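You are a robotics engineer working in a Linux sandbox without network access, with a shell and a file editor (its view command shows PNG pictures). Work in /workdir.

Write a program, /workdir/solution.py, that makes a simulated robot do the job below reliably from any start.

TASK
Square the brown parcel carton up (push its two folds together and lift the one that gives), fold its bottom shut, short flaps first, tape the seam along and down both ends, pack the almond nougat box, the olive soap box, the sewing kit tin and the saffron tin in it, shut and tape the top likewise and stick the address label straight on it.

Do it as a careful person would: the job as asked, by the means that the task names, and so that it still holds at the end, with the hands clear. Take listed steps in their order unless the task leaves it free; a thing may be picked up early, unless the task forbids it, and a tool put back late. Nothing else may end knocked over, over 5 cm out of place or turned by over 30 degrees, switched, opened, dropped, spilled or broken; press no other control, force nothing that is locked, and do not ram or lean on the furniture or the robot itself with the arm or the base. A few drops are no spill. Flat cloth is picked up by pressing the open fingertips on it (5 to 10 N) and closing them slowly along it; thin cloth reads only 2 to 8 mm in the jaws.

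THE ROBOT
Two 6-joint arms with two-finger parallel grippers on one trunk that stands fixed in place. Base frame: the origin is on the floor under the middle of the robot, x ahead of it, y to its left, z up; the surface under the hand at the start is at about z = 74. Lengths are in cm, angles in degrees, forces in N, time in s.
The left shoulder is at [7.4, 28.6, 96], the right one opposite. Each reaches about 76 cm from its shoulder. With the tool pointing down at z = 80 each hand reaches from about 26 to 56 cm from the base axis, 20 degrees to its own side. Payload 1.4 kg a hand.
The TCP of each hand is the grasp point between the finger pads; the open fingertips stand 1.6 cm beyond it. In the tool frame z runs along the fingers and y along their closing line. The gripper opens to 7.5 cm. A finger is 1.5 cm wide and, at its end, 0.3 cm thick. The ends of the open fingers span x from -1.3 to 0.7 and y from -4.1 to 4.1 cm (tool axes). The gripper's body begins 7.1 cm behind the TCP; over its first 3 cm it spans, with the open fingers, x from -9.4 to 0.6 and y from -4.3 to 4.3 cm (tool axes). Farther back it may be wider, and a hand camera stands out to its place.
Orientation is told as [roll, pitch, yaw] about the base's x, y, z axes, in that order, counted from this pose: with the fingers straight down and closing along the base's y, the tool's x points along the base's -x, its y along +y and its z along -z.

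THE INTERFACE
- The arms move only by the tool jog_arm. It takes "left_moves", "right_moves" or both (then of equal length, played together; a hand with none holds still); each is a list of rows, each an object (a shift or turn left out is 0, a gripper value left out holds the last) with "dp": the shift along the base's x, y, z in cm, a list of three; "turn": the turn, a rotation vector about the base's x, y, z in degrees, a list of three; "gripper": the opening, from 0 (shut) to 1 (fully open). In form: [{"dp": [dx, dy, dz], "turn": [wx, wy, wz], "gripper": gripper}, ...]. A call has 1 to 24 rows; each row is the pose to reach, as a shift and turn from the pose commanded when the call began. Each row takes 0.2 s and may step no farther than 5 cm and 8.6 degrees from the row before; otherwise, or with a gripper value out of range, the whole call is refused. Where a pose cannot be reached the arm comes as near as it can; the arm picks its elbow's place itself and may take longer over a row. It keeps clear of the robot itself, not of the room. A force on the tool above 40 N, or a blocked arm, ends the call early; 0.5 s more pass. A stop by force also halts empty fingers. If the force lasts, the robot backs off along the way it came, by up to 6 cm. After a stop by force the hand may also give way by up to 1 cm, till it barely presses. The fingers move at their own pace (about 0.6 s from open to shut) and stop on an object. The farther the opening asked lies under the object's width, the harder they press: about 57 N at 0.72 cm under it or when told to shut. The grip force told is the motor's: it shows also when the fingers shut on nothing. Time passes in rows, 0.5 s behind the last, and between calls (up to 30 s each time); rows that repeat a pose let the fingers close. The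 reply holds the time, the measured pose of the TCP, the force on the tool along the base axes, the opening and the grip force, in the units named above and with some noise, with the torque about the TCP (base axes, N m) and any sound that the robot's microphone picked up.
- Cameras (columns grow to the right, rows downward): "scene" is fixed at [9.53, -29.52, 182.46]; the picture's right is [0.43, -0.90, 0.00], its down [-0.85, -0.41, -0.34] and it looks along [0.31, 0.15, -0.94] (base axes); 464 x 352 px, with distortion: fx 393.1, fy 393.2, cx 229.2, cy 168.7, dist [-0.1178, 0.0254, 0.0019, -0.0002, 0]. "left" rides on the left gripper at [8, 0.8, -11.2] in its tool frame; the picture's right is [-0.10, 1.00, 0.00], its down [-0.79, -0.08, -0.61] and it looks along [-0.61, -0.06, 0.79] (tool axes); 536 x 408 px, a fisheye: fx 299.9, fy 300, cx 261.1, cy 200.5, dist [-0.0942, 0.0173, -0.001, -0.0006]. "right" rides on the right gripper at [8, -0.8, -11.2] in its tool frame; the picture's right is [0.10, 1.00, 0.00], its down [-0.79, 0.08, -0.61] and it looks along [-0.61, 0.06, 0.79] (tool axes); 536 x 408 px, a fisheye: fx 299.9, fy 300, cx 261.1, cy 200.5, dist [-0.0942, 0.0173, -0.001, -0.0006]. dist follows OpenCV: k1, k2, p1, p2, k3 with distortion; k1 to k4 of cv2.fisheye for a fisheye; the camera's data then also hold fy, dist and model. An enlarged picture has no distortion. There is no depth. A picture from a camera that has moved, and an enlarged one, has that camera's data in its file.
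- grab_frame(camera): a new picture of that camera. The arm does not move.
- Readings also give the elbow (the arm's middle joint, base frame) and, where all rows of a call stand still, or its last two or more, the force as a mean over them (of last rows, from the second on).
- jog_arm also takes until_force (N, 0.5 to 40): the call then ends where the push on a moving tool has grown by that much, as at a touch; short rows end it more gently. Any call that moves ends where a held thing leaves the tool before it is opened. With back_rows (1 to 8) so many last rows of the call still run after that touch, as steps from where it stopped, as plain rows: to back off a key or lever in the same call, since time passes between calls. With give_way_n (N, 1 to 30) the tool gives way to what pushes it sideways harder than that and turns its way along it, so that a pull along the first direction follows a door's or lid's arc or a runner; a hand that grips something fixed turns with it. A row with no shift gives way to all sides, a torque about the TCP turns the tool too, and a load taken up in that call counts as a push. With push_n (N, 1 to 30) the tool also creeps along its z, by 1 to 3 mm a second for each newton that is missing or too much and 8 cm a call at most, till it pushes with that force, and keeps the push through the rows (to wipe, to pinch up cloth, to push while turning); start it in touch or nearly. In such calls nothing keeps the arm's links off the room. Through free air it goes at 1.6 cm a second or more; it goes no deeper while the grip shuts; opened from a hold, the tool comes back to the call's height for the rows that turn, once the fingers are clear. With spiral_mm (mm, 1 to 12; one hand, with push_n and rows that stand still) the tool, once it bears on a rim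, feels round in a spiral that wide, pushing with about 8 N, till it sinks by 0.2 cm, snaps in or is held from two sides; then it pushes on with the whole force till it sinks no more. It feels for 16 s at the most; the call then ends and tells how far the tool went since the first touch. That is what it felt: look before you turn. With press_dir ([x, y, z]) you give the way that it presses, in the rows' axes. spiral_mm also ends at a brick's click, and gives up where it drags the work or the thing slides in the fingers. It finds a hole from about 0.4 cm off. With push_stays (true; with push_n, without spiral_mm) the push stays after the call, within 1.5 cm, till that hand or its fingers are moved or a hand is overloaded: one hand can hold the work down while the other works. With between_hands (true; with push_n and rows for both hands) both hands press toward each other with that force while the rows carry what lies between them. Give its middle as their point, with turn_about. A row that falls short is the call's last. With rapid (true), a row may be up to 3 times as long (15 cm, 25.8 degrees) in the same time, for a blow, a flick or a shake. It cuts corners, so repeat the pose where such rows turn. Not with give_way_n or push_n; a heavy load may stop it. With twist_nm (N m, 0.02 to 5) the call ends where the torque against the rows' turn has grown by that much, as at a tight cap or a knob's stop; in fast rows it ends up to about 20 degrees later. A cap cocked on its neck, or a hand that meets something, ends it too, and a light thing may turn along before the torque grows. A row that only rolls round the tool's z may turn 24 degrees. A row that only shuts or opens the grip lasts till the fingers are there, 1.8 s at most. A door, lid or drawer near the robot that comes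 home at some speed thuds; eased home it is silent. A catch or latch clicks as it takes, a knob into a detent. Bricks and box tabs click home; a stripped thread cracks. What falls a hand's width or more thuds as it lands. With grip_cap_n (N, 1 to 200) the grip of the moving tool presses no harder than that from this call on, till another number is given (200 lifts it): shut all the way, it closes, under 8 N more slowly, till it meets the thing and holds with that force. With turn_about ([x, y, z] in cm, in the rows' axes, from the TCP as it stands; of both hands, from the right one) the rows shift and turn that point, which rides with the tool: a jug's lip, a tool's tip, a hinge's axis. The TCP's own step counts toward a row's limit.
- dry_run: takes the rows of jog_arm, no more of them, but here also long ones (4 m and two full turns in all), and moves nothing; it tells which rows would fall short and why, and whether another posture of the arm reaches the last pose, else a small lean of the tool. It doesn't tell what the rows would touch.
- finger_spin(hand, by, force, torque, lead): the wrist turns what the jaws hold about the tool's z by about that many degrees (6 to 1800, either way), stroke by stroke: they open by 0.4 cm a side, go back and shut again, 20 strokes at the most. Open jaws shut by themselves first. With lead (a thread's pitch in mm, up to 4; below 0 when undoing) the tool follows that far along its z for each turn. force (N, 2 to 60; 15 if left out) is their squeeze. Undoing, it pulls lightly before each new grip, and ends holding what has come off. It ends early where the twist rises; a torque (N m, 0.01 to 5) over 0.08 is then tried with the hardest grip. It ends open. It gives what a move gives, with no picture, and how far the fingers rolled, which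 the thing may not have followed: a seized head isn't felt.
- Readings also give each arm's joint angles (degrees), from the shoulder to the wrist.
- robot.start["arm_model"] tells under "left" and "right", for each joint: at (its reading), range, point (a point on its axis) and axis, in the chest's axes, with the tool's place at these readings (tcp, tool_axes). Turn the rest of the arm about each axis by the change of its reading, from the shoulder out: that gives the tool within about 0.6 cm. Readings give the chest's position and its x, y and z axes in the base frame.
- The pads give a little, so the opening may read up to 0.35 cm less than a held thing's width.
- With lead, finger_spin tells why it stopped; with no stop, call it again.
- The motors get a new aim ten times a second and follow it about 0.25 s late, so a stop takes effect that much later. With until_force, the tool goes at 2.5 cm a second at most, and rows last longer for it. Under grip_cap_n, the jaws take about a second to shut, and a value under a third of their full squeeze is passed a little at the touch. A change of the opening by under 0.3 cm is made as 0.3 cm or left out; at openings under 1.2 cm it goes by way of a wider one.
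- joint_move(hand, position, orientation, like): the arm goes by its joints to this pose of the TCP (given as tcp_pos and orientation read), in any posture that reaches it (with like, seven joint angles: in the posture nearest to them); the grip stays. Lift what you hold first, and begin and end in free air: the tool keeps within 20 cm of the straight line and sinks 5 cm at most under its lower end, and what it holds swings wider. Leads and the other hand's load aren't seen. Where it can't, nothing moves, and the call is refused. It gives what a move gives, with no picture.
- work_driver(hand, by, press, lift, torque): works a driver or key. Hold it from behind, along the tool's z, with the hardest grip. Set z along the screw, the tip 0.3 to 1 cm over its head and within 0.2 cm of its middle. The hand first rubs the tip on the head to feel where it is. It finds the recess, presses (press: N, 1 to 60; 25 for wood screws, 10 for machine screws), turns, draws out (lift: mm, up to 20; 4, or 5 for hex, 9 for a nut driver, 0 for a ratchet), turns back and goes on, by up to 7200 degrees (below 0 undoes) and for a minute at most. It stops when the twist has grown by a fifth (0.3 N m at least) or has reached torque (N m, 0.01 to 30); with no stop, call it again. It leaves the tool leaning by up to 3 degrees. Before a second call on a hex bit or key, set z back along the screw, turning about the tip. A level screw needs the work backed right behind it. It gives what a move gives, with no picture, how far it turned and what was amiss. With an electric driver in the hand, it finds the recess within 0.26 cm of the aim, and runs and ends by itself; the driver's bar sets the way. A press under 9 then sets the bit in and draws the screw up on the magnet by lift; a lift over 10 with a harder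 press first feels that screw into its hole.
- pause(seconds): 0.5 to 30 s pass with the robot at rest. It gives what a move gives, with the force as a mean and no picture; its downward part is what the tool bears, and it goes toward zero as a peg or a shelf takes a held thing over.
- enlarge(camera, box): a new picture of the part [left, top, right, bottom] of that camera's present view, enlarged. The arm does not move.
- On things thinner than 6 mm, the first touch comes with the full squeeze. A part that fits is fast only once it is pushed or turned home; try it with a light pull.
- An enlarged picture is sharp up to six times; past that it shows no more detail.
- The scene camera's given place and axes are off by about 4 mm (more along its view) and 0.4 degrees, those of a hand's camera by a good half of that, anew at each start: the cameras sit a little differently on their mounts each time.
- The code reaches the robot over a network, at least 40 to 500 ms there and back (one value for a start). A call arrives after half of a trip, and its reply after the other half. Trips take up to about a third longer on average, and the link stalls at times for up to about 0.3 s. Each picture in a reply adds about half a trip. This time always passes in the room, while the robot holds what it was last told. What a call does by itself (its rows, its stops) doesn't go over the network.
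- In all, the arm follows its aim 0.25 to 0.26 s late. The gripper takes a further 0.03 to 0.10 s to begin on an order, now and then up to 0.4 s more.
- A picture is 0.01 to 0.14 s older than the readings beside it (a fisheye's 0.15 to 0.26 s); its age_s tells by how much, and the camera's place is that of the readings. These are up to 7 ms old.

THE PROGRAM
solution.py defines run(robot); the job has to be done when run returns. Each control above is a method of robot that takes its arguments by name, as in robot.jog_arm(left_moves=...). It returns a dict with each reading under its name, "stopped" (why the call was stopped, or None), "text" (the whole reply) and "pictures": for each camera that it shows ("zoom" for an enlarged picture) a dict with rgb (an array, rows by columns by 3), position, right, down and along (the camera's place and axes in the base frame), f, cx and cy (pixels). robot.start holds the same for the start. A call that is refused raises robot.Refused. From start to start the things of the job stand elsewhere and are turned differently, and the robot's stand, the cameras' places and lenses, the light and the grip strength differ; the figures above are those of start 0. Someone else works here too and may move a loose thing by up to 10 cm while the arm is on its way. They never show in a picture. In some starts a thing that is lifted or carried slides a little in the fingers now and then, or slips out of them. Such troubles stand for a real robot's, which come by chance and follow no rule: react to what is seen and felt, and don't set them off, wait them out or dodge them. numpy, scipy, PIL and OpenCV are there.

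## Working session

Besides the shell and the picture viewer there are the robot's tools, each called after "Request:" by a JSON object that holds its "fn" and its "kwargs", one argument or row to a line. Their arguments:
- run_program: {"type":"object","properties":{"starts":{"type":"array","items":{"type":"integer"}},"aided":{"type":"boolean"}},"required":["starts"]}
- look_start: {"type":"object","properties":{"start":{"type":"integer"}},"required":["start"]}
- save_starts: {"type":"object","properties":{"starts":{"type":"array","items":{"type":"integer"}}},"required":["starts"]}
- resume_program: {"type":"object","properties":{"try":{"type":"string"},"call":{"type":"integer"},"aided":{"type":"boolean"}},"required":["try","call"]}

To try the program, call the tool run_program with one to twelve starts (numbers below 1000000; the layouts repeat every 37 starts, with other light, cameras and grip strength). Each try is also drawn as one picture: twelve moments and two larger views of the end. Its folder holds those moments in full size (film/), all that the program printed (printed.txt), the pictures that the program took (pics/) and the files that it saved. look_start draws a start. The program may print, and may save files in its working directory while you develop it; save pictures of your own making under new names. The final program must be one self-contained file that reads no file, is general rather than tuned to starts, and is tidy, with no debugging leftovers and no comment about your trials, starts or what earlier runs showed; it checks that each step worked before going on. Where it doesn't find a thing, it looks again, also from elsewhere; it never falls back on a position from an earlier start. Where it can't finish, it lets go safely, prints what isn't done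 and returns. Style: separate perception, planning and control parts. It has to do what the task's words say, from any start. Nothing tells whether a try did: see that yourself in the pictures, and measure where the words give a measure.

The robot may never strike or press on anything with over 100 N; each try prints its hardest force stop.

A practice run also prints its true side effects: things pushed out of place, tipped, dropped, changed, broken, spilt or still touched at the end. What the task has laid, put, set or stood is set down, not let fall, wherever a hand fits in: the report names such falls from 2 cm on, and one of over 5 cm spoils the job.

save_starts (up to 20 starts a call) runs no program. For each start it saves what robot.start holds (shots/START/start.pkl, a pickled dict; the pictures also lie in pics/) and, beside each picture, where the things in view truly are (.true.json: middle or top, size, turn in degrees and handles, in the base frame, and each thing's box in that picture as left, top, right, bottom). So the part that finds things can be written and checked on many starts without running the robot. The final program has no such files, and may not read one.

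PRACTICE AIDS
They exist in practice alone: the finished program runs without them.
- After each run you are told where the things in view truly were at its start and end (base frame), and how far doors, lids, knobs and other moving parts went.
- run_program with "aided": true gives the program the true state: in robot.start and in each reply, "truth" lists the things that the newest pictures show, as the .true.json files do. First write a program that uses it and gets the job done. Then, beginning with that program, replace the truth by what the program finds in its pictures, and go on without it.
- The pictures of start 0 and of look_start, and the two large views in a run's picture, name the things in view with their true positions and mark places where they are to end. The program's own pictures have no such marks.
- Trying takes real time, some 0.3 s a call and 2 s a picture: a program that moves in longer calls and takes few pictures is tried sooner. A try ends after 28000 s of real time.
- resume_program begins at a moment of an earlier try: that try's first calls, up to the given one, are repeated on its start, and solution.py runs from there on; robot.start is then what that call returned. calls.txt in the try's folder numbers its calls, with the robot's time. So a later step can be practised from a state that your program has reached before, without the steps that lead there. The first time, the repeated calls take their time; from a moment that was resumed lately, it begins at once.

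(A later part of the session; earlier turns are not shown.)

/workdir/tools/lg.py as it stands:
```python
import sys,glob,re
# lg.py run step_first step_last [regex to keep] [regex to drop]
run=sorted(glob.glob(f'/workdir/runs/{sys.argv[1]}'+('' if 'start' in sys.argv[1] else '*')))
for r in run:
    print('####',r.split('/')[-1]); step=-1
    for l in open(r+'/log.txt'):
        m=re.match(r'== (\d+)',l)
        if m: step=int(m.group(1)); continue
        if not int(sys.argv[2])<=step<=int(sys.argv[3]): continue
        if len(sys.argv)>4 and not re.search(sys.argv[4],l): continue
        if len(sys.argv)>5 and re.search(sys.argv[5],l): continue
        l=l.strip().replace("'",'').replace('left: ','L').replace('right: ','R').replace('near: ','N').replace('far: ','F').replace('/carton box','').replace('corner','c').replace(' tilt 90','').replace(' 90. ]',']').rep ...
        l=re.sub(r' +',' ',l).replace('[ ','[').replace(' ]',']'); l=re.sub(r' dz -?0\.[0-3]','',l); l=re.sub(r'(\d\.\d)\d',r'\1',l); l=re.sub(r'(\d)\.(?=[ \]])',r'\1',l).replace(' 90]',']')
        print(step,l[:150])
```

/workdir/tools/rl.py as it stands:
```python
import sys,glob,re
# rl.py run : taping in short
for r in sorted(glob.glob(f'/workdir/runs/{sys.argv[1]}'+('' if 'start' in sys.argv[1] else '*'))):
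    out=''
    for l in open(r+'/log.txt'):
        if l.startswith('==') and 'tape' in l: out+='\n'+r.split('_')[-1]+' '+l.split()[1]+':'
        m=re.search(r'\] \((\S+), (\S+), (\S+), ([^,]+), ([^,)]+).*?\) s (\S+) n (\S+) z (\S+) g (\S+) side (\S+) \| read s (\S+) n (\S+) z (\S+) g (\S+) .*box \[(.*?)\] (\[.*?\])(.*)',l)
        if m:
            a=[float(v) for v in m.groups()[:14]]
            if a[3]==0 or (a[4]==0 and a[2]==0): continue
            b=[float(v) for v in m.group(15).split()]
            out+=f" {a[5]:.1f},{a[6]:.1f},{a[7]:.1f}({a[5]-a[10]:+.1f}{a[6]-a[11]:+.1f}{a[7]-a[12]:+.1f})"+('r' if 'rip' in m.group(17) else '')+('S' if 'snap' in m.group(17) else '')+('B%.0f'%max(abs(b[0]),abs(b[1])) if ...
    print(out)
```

```bash
cd /workdir; python3 tools/rl.py 132
```

```text
start16 3: -16.3,0.2,3.3(-0.4+0.1+0.2) -16.5,0.3,-5.0(-0.3+0.1+0.2) -13.6,-0.6,-1.2(-1.0-0.1-0.3)r -13.5,-0.8,-0.7(-0.9-0.9-1.0)r -13.8,-0.6,-2.8(-1.7-0.7-0.4)r -13.8,-0.8,-4.0(-12.3+2.1-0.2)B8 -14.5,-3.7,-5.4(-18.4+1.6+0.0)rB13 -14.5,-3.9,-5.4(-18.4+1.3+0.0)B13 -14.5,-3.9,-5.4(-18.4+1.3+0.0)B13 -14.5,-3.9,-5.4(-18.4+1.3+0.0)B13 -14.5,-3.9,-5.4(-18.4+1.3+0.0)B13 -14.5,-3.9,-5.4(-18.4+1.3+0.0)B13 -14.6,-3.9,-5.4(-18.6+1.3+0.0)B13 -14.6,-4.0,-5.4(-18.6+1.2+0.0)B13
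start16 10: -16.1,0.0,3.0(-0.3-0.1+0.1) -16.1,0.1,-5.5(-0.2-0.1+0.1) -13.6,-0.5,-1.1(-0.9-0.3-0.1)r -13.4,-0.9,-2.1(-0.4-0.3+0.0) -13.8,0.1,-2.3(-2.1-0.6-0.3)r -14.3,-8.8,-4.7(-13.6-4.7+0.0)B10 -4.7,-14.3,-3.6(-14.4-14.1+0.6)SB10 -1.5,-14.5,-2.5(-13.8-16.2+0.5)B10 1.6,-14.0,1.1(-12.7-17.8+0.2)B10 2.6,-15.1,-3.6(-13.1-18.8+0.2)B10 0.6,-17.9,-3.4(-15.4-18.2+0.2)B10 0.6,-18.1,-3.5(-15.3-18.2+0.1)B10 -6.0,-15.9,-4.1(-14.9-13.5+0.4)B10 0.2,-18.6,8.7(-16.0-18.6+0.0)B10

start17 3: -28.0,11.6,-9.6(-14.0+12.6-11.9)B21 -28.1,5.0,-5.2(-12.9+5.5+0.3)B20 -28.1,4.8,-5.4(-13.0+5.1+0.2)B20 -27.4,12.0,-6.2(-18.2+13.2-7.5)B21 -27.8,7.8,-9.8(-14.8+8.6-7.0)B21 -25.6,8.0,-0.2(-22.1+8.7+2.2)B21 -24.9,6.4,8.7(-30.1+8.2+12.2)B22 -24.3,3.7,14.2(-35.3+6.0+20.0)B22 -20.7,5.1,15.0(-33.7+4.4+19.5)B22 -16.6,10.4,17.0(-32.3+6.4+16.1)B22 -16.6,6.0,17.0(-32.4+1.9+20.5)B22 -20.0,6.3,17.8(-35.8+5.9+21.1)B22 -20.5,6.4,17.9(-36.3+6.4+21.2)B22 -24.3,5.6,12.4(-33.4+8.3+16.6)B22 -21.1,18.3,18.8(-37.4+18.5+9.8)B22

start2 3: -14.7,-1.0,2.2(+0.9-1.1-1.0) -15.1,-1.2,-6.1(+0.8-1.3-0.9) -13.6,-1.4,-2.5(+0.2-1.3-1.1)r -10.8,-1.1,1.3(+0.6-1.3-0.4)r -3.7,-0.5,1.0(+0.1-0.8-0.4)r 2.4,-0.5,1.1(+0.0+0.1+0.4)r 8.8,-0.2,1.2(+0.4+0.3+0.6)r 11.3,-0.0,1.2(+0.2+0.3+0.5)r 15.8,0.6,1.7(+0.3+0.3+0.2) 16.3,0.7,-3.0(+0.6+0.2+0.2) 16.1,0.3,-3.4(+0.4+0.3+0.3) 13.7,-0.0,-4.9(+1.1+0.4+0.2)r 17.4,0.5,9.3(+1.1+0.4+0.3)S
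start2 10: -15.0,-1.2,2.1(+0.7-1.0-0.7) -15.2,-1.1,-6.2(+0.7-1.0-0.7) -13.5,-1.1,-2.2(+0.2-1.0-0.9)r -10.9,-1.1,0.9(+0.4-0.9-0.3)r -3.4,-0.1,0.9(+0.1-0.5+0.1)r 2.5,-0.3,0.9(-0.2+0.3+0.7)r 8.7,-0.4,0.8(+0.0+0.4+0.8)r 11.4,0.3,0.9(+0.0+0.4+0.8)r 15.9,0.9,2.0(+0.5+0.3+0.4) 15.8,1.2,-2.4(+0.1+0.5+0.7) 15.7,0.6,-2.9(+0.0+0.4+0.6) 13.7,0.4,-4.6(+0.9+0.5+0.4)r 17.1,0.5,9.1(+0.9+0.5+0.4)S

start22 3: -16.2,1.6,3.4(-0.5+1.4+0.6) -16.6,1.7,-4.7(-0.4+1.4+0.7) -16.6,1.3,-5.1(-0.4+1.3+0.7) -13.6,0.8,-0.3(-1.2+1.7+0.5)r -13.7,-0.6,-2.4(-0.5+0.8+0.4) -13.8,0.2,-3.5(-1.2-0.2-0.1)r -5.4,-12.3,-5.0(-7.9-8.9-0.1)SB12 -1.9,-12.2,-3.9(-7.9-10.6+0.5)B12 -1.9,-12.2,-3.9(-7.9-10.6+0.5)B12 -1.9,-12.2,-3.9(-8.0-10.6+0.6)B12 -1.9,-12.2,-3.9(-8.0-10.6+0.5)B12 -1.9,-12.2,-3.9(-8.0-10.6+0.5)B12 -1.9,-12.3,-3.9(-8.0-10.8+0.5)B12 -1.8,-12.1,-3.9(-7.9-10.5+0.5)B12 -1.8,-12.1,-3.9(-7.9-10.5+0.5)B12

start31 3: -11.5,0.6,5.4(+0.7+0.4-0.5) -14.1,1.2,-6.0(+0.1+0.9-0.4) -13.5,1.0,-3.0(-0.8+0.7-0.8)r -13.5,0.3,-3.9(-0.9+0.5-0.6)r -13.6,0.7,-3.9(-1.9+0.1+0.0)rB1 -13.6,-10.1,-5.3(-15.4-6.6+0.1)SB14 -4.0,-13.8,-5.2(-15.5-12.4+0.4)B15 -5.1,-12.8,-4.1(-15.4-11.4+0.1)B15 -7.7,-13.3,-1.1(-16.3-9.9-0.1)B16 -5.2,-11.8,-3.3(-15.2-11.2+0.0)B16 -5.0,-11.8,-3.3(-15.1-11.4+0.0)B16 -4.4,-12.5,-5.0(-14.5-10.1+0.0)B16 -4.2,-11.7,-5.8(-14.1-10.8-0.1)B16 -4.4,-11.4,-5.8(-14.0-10.7+0.1)B16

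start35 3: -16.0,0.0,3.0(-0.1+0.0+0.0) -16.1,0.0,-5.0(-0.2-0.2-0.1) -13.6,-0.5,-1.4(-0.9-0.1-0.5)r -13.5,-0.9,-1.7(+0.0-0.6-1.0)r -13.8,0.0,-3.2(-1.3-0.2-0.3)r -13.7,-1.9,-4.1(-12.2+1.5-0.2)B8 -15.4,-5.0,-5.2(-18.2+2.0+0.3)SB12 -15.1,-4.1,-5.6(-22.9-2.5+0.1)B19 -15.1,-4.1,-5.6(-22.9-2.5+0.2)B19 -14.8,-3.8,-5.7(-22.7-2.4+0.0)B19 -14.8,-3.9,-5.7(-22.7-2.5+0.0)B19 -14.8,-3.8,-5.7(-22.7-2.4+0.0)B19 -14.8,-3.8,-5.7(-22.7-2.4+0.0)B19 -14.8,-3.8,-5.7(-22.7-2.4+0.0)B19
start35 10:

start36 3: -14.3,-9.2,2.6(+1.6-9.0-0.4)B5 -14.6,-9.3,-5.7(+1.6-9.2-0.5)B5 -13.6,-9.2,-2.3(+0.4-9.1-1.2)B6 -13.5,-9.8,-2.9(+0.9-9.2-0.6)B6 -13.3,-9.5,-3.1(-1.8-9.8-1.0)B6 -3.5,-15.1,-3.6(-8.6-13.1-0.3)B14 2.0,-15.3,-5.9(-8.5-12.8-0.3)B14 4.2,-12.5,-5.0(-8.3-12.7-0.3)B14 7.1,-11.0,-0.1(-8.1-14.0-0.2)B14 7.1,-11.1,-0.9(-8.3-16.1+0.0)B14 6.7,-16.6,-2.8(-8.7-16.1+0.1)B14 6.9,-16.3,-3.1(-8.5-15.8+0.1)B14 1.1,-17.3,-4.3(-8.1-15.2+0.3)B14 7.5,-16.2,8.8(-8.5-16.5-0.4)B14

start4 3: -17.2,-7.5,3.1(-1.2-7.7+0.5)B8 -17.4,-8.0,-3.6(-1.3-8.1+0.8)B8 -11.0,-18.1,1.4(-1.8-16.5+0.7)B16 -13.8,-18.3,-2.0(-1.0-17.2+0.6)B16 -4.4,-18.2,-1.6(-0.8-17.6+0.5)B16 5.2,-22.6,-3.7(-0.2-20.8-0.3)B18 9.8,-23.2,-5.9(-0.9-21.2-0.6)B18 11.7,-20.3,-4.6(-1.0-21.2-0.7)B18 14.7,-17.3,0.1(-1.1-21.0-0.6)B18 14.8,-17.1,-4.2(-1.2-21.0-0.7)B18 14.5,-20.6,-3.8(-1.4-21.0-0.6)B17 14.7,-20.6,-3.8(-1.2-20.8-0.7)B17 8.1,-20.1,-4.6(-0.9-17.3-0.3)B15 15.6,-17.7,8.1(-0.6-17.7-1.2)B15

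start7 3: -16.7,-0.2,3.4(-0.7-0.3+0.4) -16.9,0.2,-4.6(-0.6-0.1+0.4) -16.7,-0.3,-5.0(-0.5-0.4+0.4) -13.6,-1.0,-0.6(-1.3-0.2+0.1)r -13.6,-1.1,-2.0(-0.6-0.1+0.2) -13.8,-0.1,-2.9(-1.2-0.4-0.3)r -13.6,-3.2,-4.0(-10.5+0.4-0.3)B7 -14.7,-1.8,-2.9(-18.4+1.8+0.1)SB14 -14.5,-2.6,-3.0(-18.4+1.1+0.1)B14 -14.5,-2.7,-3.0(-18.5+1.0+0.2)B14 -14.5,-2.7,-3.0(-18.5+1.1+0.1)B14 -14.5,-2.7,-3.0(-18.5+1.1+0.1)B14 -14.5,-2.7,-3.0(-18.5+1.1+0.1)B14 -14.5,-2.7,-3.0(-18.5+1.1+0.1)B14 -14.5,-2.7,-3.0(-18.5+1.1+0.1)B14

start9 3: -15.6,0.4,2.5(+0.1+0.4-0.6) -15.7,0.6,-6.0(+0.2+0.6-0.7) -13.7,-0.2,-2.0(-0.6+0.3-0.9)r -11.5,-0.0,1.1(+0.0+0.0-0.2)r -3.9,0.2,1.1(-0.2+0.0-0.2)r 2.3,-0.2,1.1(-0.2+0.0+0.0)r 8.1,-0.6,1.1(-0.4-0.3+0.1)r 10.8,-0.7,1.1(-0.4-0.5+0.1)r 15.2,-0.3,1.1(-0.5-0.3-0.1) 15.4,-0.0,-3.3(-0.4-0.4-0.1) 15.2,-0.5,-3.7(-0.5-0.5-0.1) 13.6,-0.4,-5.1(+0.4-0.2-0.2)r 16.3,-0.4,8.3(+0.2-0.4-0.5)S
```

```bash
cd /workdir; python3 tools/lg.py 132_start22 2 3 | head -42 | cut -c1-170; cat tools/tr.py
```

```text
#### 132_start22
2 [37] stand_at [42.2 -0.3 -39.8] moved [2.2 -0.4 3.1] c 88.3 {N0,L0}
2 [49] stand_at [39.7 -0.3 -42.3] moved [0.8 -0.6 2.2] c 85.0 {N0,L0}
2 [52] twist_in [-0.1 -0.3 -0.9] c 85.0 {R0,N0,F1,L0} [-1.3 -12.1 6]
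2 [54] twist_in [0.4 1.1 2.9] c 87.6 {R-3,N0,F1,L0} [-1.3 -12.1 6]
2 [56] twist_in [0.8 0.5 3.4] c 88.1 {R42,N0,F1,L0} [-1 -7.9 5]
2 [58] twist_in [0.7 0.4 3] c 87.8 {R25,N0,F1,L0} [-0.8 -9.7 5.9]
2 [60] twist_in [0.7 0.4 3] c 87.8 {R20,N0,F1,L0} [-1.1 -9.6 5.6]
2 [62] twist_in [0.7 0.6 2.8] c 87.8 {R20,N0,F1,L0} [-3.2 -7.1 9.6]
2 [65] fold_bottom [40.4 0.2 -39.5] moved [0.7 0.6 2.8] c 87.8 {N0,L0,R20}
2 [68] twist_in [-0.1 -0 -0] c 87.8 {L0,N0,F1,R20} [-1.3 12.3 6.1]
2 [70] twist_in [0.6 0.5 1.6] c 89.9 {L2,N0,F1,R20} [-1.2 12.3 6]
2 [72] twist_in [0.5 0.3 0.2] c 87.6 {L46,N0,F1,R20} [-1.5 8 3.6]
2 [74] twist_in [0.5 0.4 0.4] c 88.1 {L30,N0,F1,R20} [-1.3 9.6 4.9]
2 [76] twist_in [0.5 0.3 0.4] c 87.9 {L23,N0,F1,R20} [-1.3 9.5 5.1]
2 [78] twist_in [0.5 0.3 0.4] c 87.9 {L23,N0,F1,R20} [-3.2 7.1 9.6]
2 [81] fold_bottom [41 0.6 -38.7] moved [0.6 0.4 0.7] c 87.9 {N0,L23}
2 [85] break_creases [0.1 -0 -0.3] c 87.9 {R69,L29,F1,N0} [0.1 -7.1 2.9] [0.2 10.8 2.9]
2 [87] break_creases [0 -0.1 -0.3] c 88.0 {L25,R34,F1,N0} [0.1 -10.1 6.4] [0.2 11.2 3.1]
2 [89] break_creases [-0.2 -0.1 0] c 87.5 {L57,R42,N0,F1} [-0.1 6.7 3.6] [-0.1 -10.5 3]
2 [91] break_creases [-0.2 -0.1 0] c 87.7 {R40,L27,F1,N0} [0.2 10.5 6.1] [0.1 -10.6 3.1]
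2 [99] fold_bottom [40.6 0.7 -38.1] moved [-0.4 0.1 0.7] c 87.6 {N0,L109}
2 [111] stand_at [40.2 -0.6 -39.7] moved [0.3 -0.7 3.3] c 87.7 {N0,L98}
2 [122] stand_at [40.2 -0.8 -40.8] moved [0.4 -1.2 3.7] c 89.1 {N0,L98}
2 [127] break_creases [-0.6 0.3 -1.2] c 90.3 {F53,N6,L98,R102} [3.4 0.4 4.4] [-9.2 0.1 4]
2 [129] break_creases [-0.5 0.4 -0.8] c 90.4 {N2,F26,L98,R102} [7.1 0.3 6.5] [-9.8 -0 3.6]
2 [131] break_creases [-0.5 0.3 -0.8] c 89.6 {N73,F37,L98,R102} [-3.7 0.1 2.9] [6.2 -0 3.3]
2 [133] break_creases [-0.5 0.3 -0.8] c 89.6 {F26,N36,R102,L98} [-6.6 -0.1 6.7] [7.4 0.2 3.2]
2 [141] fold_long_flaps [40.7 -1.2 -41.3] moved [0.6 -0.3 -0.5] c 89.9 {N54,L98}
3 [143] gun [36.4 22.1 76.9] moved [0.5 4]
3 SHORT 150 sight/travel left row 23 (row 23: the arm would meet the other arm; short by 1.7 cm and 2.0 degrees)
3 SHORT 151 travel/true_up left row 1 (row 1: the arm would meet the other arm; short by 1.7 cm and 2.0 degrees)
3 [155] grip [-10.6 -0.8 -0.3] [-0 -4.4 -0.7] 2.1
3 [157] (0,0,0,0,0,9) s 0.1 n 1.4 z 10.3 g -1 side 4 | read s -0.4 n 0.1 z 10.0 g 1 side -0 | box [0 0 0] [54,54]
3 [161] grip [-10.6 -1.8 -0.7] [0.1 -5 1.3] 2.1
3 [163] (-11.30000000000001,0,0,-43,0,8) s -12.0 n 2.9 z 9.9 g -45 side 7 | read s -11.1 n -0.1 z 8.7 g -43 side -0 | box [0 0 0] [54,54]
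3 [167] grip [-9.7 -2.5 -1.3] [0 -2 2.5] 2.1
3 [169] (-12.30000000000001,-3,-90,-43,0,2.5) s -16.2 n 1.6 z 3.4 g -46 side 1 | read s -15.7 n 0.2 z 2.8 g -43 side -0 | box [0 0 0] [54,54]
3 [171] (-12.30000000000001,5.5,-90,-43,0,2.5) s -16.6 n 1.7 z -4.7 g -45 side 1 | read s -16.2 n 0.3 z -5.4 g -43 side -0 | box [0 0 0] [54,54]
3 [173] (-12.30000000000001,5.5,-90,-43,0,2.5) s -16.6 n 1.3 z -5.1 g -45 side 1 | read s -16.2 n -0.0 z -5.8 g -43 side -0 | box [0 0 0] [54,54]
3 [178] (-12.30000000000001,0.5,-90,-43,5) s -13.6 n 0.8 z -0.3 g -47 side 1 | read s -12.4 n -0.9 z -0.8 g -45 side -2 | box [-0.1 0.1 0] [91,82] rip r
3 [180] (-11.3,0,0,-32,6) s -13.7 n -0.6 z -2.4 g -30 side -3 | read s -13.2 n -1.4 z -2.8 g -29 side -3 | box [-0.2 0.1 0] [91,83]
exec(open('/tmp/lib.py').read())
# tr.py run first last [hands] [c]
run=sorted(glob.glob(f'/workdir/runs/{sys.argv[1]}*'))[-1]; TR=pickle.load(open(run+'/trace.pkl','rb'))
hs=[h for h in HANDS if h[0] in (sys.argv[4] if len(sys.argv)>4 else 'lr')]
for e in TR:
    if int(sys.argv[2])<=e['n']<=int(sys.argv[3]):
        C=np.eye(4)
        if len(sys.argv)>5: C=shifted(inv(Carton(*e['room']['carton']).T),-5.05*EZ)
        s=f"[{e['n']}] t{e['t']:.0f} {e['phase'].split('/')[-1][:10]}"
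        for h in hs:
            T,A=C@e['at'][h],C@e['aim'][h]; f=lambda v:','.join(f'{x:.1f}' for x in v); g=lambda v:','.join(f'{x:.0f}' for x in v)
            s+=f" | {h[0]} tip {f(apply(T,(-.3,0,1.6)))} cmd {f(apply(A,(-.3,0,1.6)))} z({f(T[:3,2])}) F {g(C[:3,:3]@e['F'][h])} o{e['opening'][h]}"
        print(s)
```

```bash
cd /workdir; python3 tools/lg.py 132 3 10 '\] gun|grip \[' | awk '/####/{printf "\n%s",$2; next}{printf " | %s",$0}' | sed 's/\[[0-9]*\] //g' | cut -c1-420; echo; cat /tmp/lib.py | head -50
```

```text
132_start16 | 3 gun [45.6 31.1 76.9] moved [0 0] | 3 grip [-9.9 -0.8 -0.1] [0 -8.4 0.3] 2.1 | 3 grip [-10.0 -1.4 -0.2] [0.1 -9.6 1.7] 2.1 | 3 grip [-9.7 -2.0 -0.2] [0.2 -9.2 2.4] 2.1 | 10 gun [46.6 30.2 76.9] moved [1.3 1] | 10 grip [-10.2 -1.1 -0.2] [0.1 -11.3 0.7] 2.1 | 10 grip [-10.1 -1.5 -0.2] [0.2 -12.4 2.1] 2.1 | 10 grip [-9.8 -2.0 -0.1] [0.3 -11.9 2.5] 2.1
132_start17 | 3 gun [59.9 18.7 76.9] moved [0.1 4] | 3 grip [-11.7 -0.2 -1.2] [-0.5 -13 -4.7] 2.1 | 3 grip [-11.5 -2.2 -1.2] [-0 -13.6 -0.3] 2.1 | 3 grip [-11.0 -2.6 -0.7] [0 -12.2 0.4] 2.1
132_start2 | 3 gun [44.4 36.5 76.9] moved [0 0] | 3 grip [-7.5 -1.3 0.1] [-0.1 -2.6 -4.7] 2.1 | 3 grip [-8.0 -0.5 0.3] [-0.1 -2.5 -6.6] 2.1 | 3 grip [-9.4 -0.4 0.8] [-0.3 -4.6 -6.6] 2.1 | 10 gun [47.2 35.9 76.9] moved [2.9 4] | 10 gun [47.2 35.9 76.9] moved [0 0] | 10 grip [-8.9 -1.7 0.5] [-0.5 -15.2 -3.8] 2.1 | 10 grip [-9.1 -0.7 0.8] [-0.8 -15 -6] 2.1 | 10 grip [-10.5 -0.5 0.9] [-1 -17 -6.9] 2.1
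132_start22 | 3 gun [36.4 22.1 76.9] moved [0.5 4] | 3 grip [-10.6 -0.8 -0.3] [-0 -4.4 -0.7] 2.1 | 3 grip [-10.6 -1.8 -0.7] [0.1 -5 1.3] 2.1 | 3 grip [-9.7 -2.5 -1.3] [0 -2 2.5] 2.1
132_start31 | 3 gun [52.3 16 76.9] moved [0 1] | 3 grip [-8.6 -1.1 -0.0] [0.1 -6.2 1.6] 2.1 | 3 grip [-8.7 -0.3 -0.3] [0 -4.7 0] 2.1 | 3 grip [-9.6 -0.2 -0.3] [-0 -4.9 -0.7] 2.1
132_start35 | 3 gun [65.5 37.5 76.9] moved [0 0] | 3 grip [-10.4 -1.4 -0.5] [-0.1 -2.7 -4.5] 2.1 | 3 grip [-10.9 -1.6 -0.3] [-0.1 -4.1 -3.4] 2.1 | 3 grip [-10.9 -2.1 -0.4] [-0.1 -4.1 -3.1] 2.1 | 10 gun [67.2 37.2 76.9] moved [1.7 3] | 10 gun [67.2 37.2 76.9] moved [0 0]
132_start36 | 3 gun [46.5 15.9 76.9] moved [0 0] | 3 grip [-9.1 -0.1 -1.4] [0.3 -12.4 2.5] 2.1 | 3 grip [-9.7 -0.5 -1.3] [0.4 -14.4 3] 2.1 | 3 grip [-9.7 -1.3 -1.1] [0.5 -15.6 3.5] 2.1
132_start4 | 3 gun [40.2 15.6 76.9] moved [0.7 6] | 3 grip [-11.9 -0.4 -1.3] [-0.5 -13.3 -4.2] 2.1 | 3 grip [-11.3 -2.6 -1.9] [0.2 -13.6 1.6] 2.1 | 3 grip [-10.0 -3.5 -2.2] [0.3 -10.8 2.8] 2.1
132_start7 | 3 gun [49.4 26.5 76.9] moved [0 0] | 3 grip [-10.5 -0.7 -1.2] [-0.2 -2.9 -7.8] 2.1 | 3 grip [-10.8 -2.1 -1.0] [-0.2 -5 -4.2] 2.1 | 3 grip [-10.0 -3.2 -1.0] [-0.1 -4.6 -3.2] 2.1
132_start9 | 3 gun [47.7 20.4 76.9] moved [0 0] | 3 grip [-9.1 -0.9 -0.4] [-0.4 -12.8 -3.7] 2.1 | 3 grip [-9.5 -1.1 -0.5] [-0.4 -12.3 -3.5] 2.1 | 3 grip [-10.1 -1.6 -0.5] [-0.3 -11.4 -2.9] 2.1

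import pickle,json,glob,sys,os
for f in ('a_geom','b_things','c_see','d_plan','d_strokes','e_control','f_eyes','g_job'):
    if os.path.exists(f'/workdir/prog/{f}.py'): exec(compile(open(f'/workdir/prog/{f}.py').read(),f'/workdir/prog/{f}.py','exec'))
np.set_printoptions(suppress=True, linewidth=200, precision=2)
def truth1(s,pat='*'):
    T={}
    for f in sorted(glob.glob(f'/workdir/shots/{s}/pics/{pat}.true.json')):
        d=json.load(open(f)); d=d if isinstance(d,list) else d.get('things',d)
        T.update({t['name'].replace('brown parcel carton ',''):t for t in d})
    return T
def truth(s):
    T={}
    if s%37==3: T['red tape gun']=dict(centre=[55.,32.5,76.9],yaw=0.)
    for k in range(s%37,200,37): T.update(truth1(k))
    T.update(truth1(s))
    return T
def start_of(s): return pickle.load(open(f'/workdir/shots/{s}/start.pkl','rb'))
def scene_of(s): return Camera(start_of(s)['pictures']['scene'])
BOUNDS={22:(17,47,57,14),10:(21,58,64.7,17),15:(19,48,60,14),35:(30,63,75,27)}
def bounds(s): return BOUNDS.get(s%37) or pickle.load(open(f'/workdir/prog/bounds/b{s%37}.pkl','rb'))
def layout(s,room=None):
    T=truth(s); room=room or Room(); room.near_edge,left,foot,end=bounds(s)
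    g=T['red tape gun']; l=T['address label']; c=T['inside']; yaw=c['yaw']+90
    room.put('flat',level(*(np.r_[c['top'][:2],74]+4.5*heading(yaw)-8.5*heading(yaw+90)),yaw))
    room.put('gun',level(*g['centre'],g['yaw'])); room.put('label',level(*l['centre'],l['yaw']+90))
    room.things.update(wall=[span((-40,left+.5,60),(120,90,170))],leaflet=leaflet_blocks(foot,end))
    room.things['rest']=[block(level(*t['centre'],t['yaw']),t['size']) for k,t in T.items() if 'size' in t and 'centre' in t and t['centre'][1]<-20 and k not in GOODS and 'leaflet' not in k and t['centre'][2]<85]
    for k in GOODS: room.put(k,level(*T[k]['centre'],T[k]['yaw']))
    return room
def why(body,q,room,without=(),balls=None):
    lim=np.minimum(q-JOINT_LOW,JOINT_HIGH-q); B=body.at_joints(q); T=arm_frames(body.hand,q)[-1]; out=[]
    items=[(k,b) for k,bs in room.things.items() if k not in without for b in bs]+([(f'c{i}',b) for i,b in enumerate(room.carton.blocks(without))] if room.carton is not None and 'carton' not in without else [])
    g,k,b=min(((Obstacles([b]).gap(B),k,b) for k,b in items),key=lambda e:e[0]); o=Obstacles([b]); i=np.argmin([o.gap(B[i:i+1]) for i in range(len(B))])
    return f'{g:.1f} {k}{np.round(apply(inv(T),B[i,:3])).astype(int).tolist()}'.replace(', ',',')
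```

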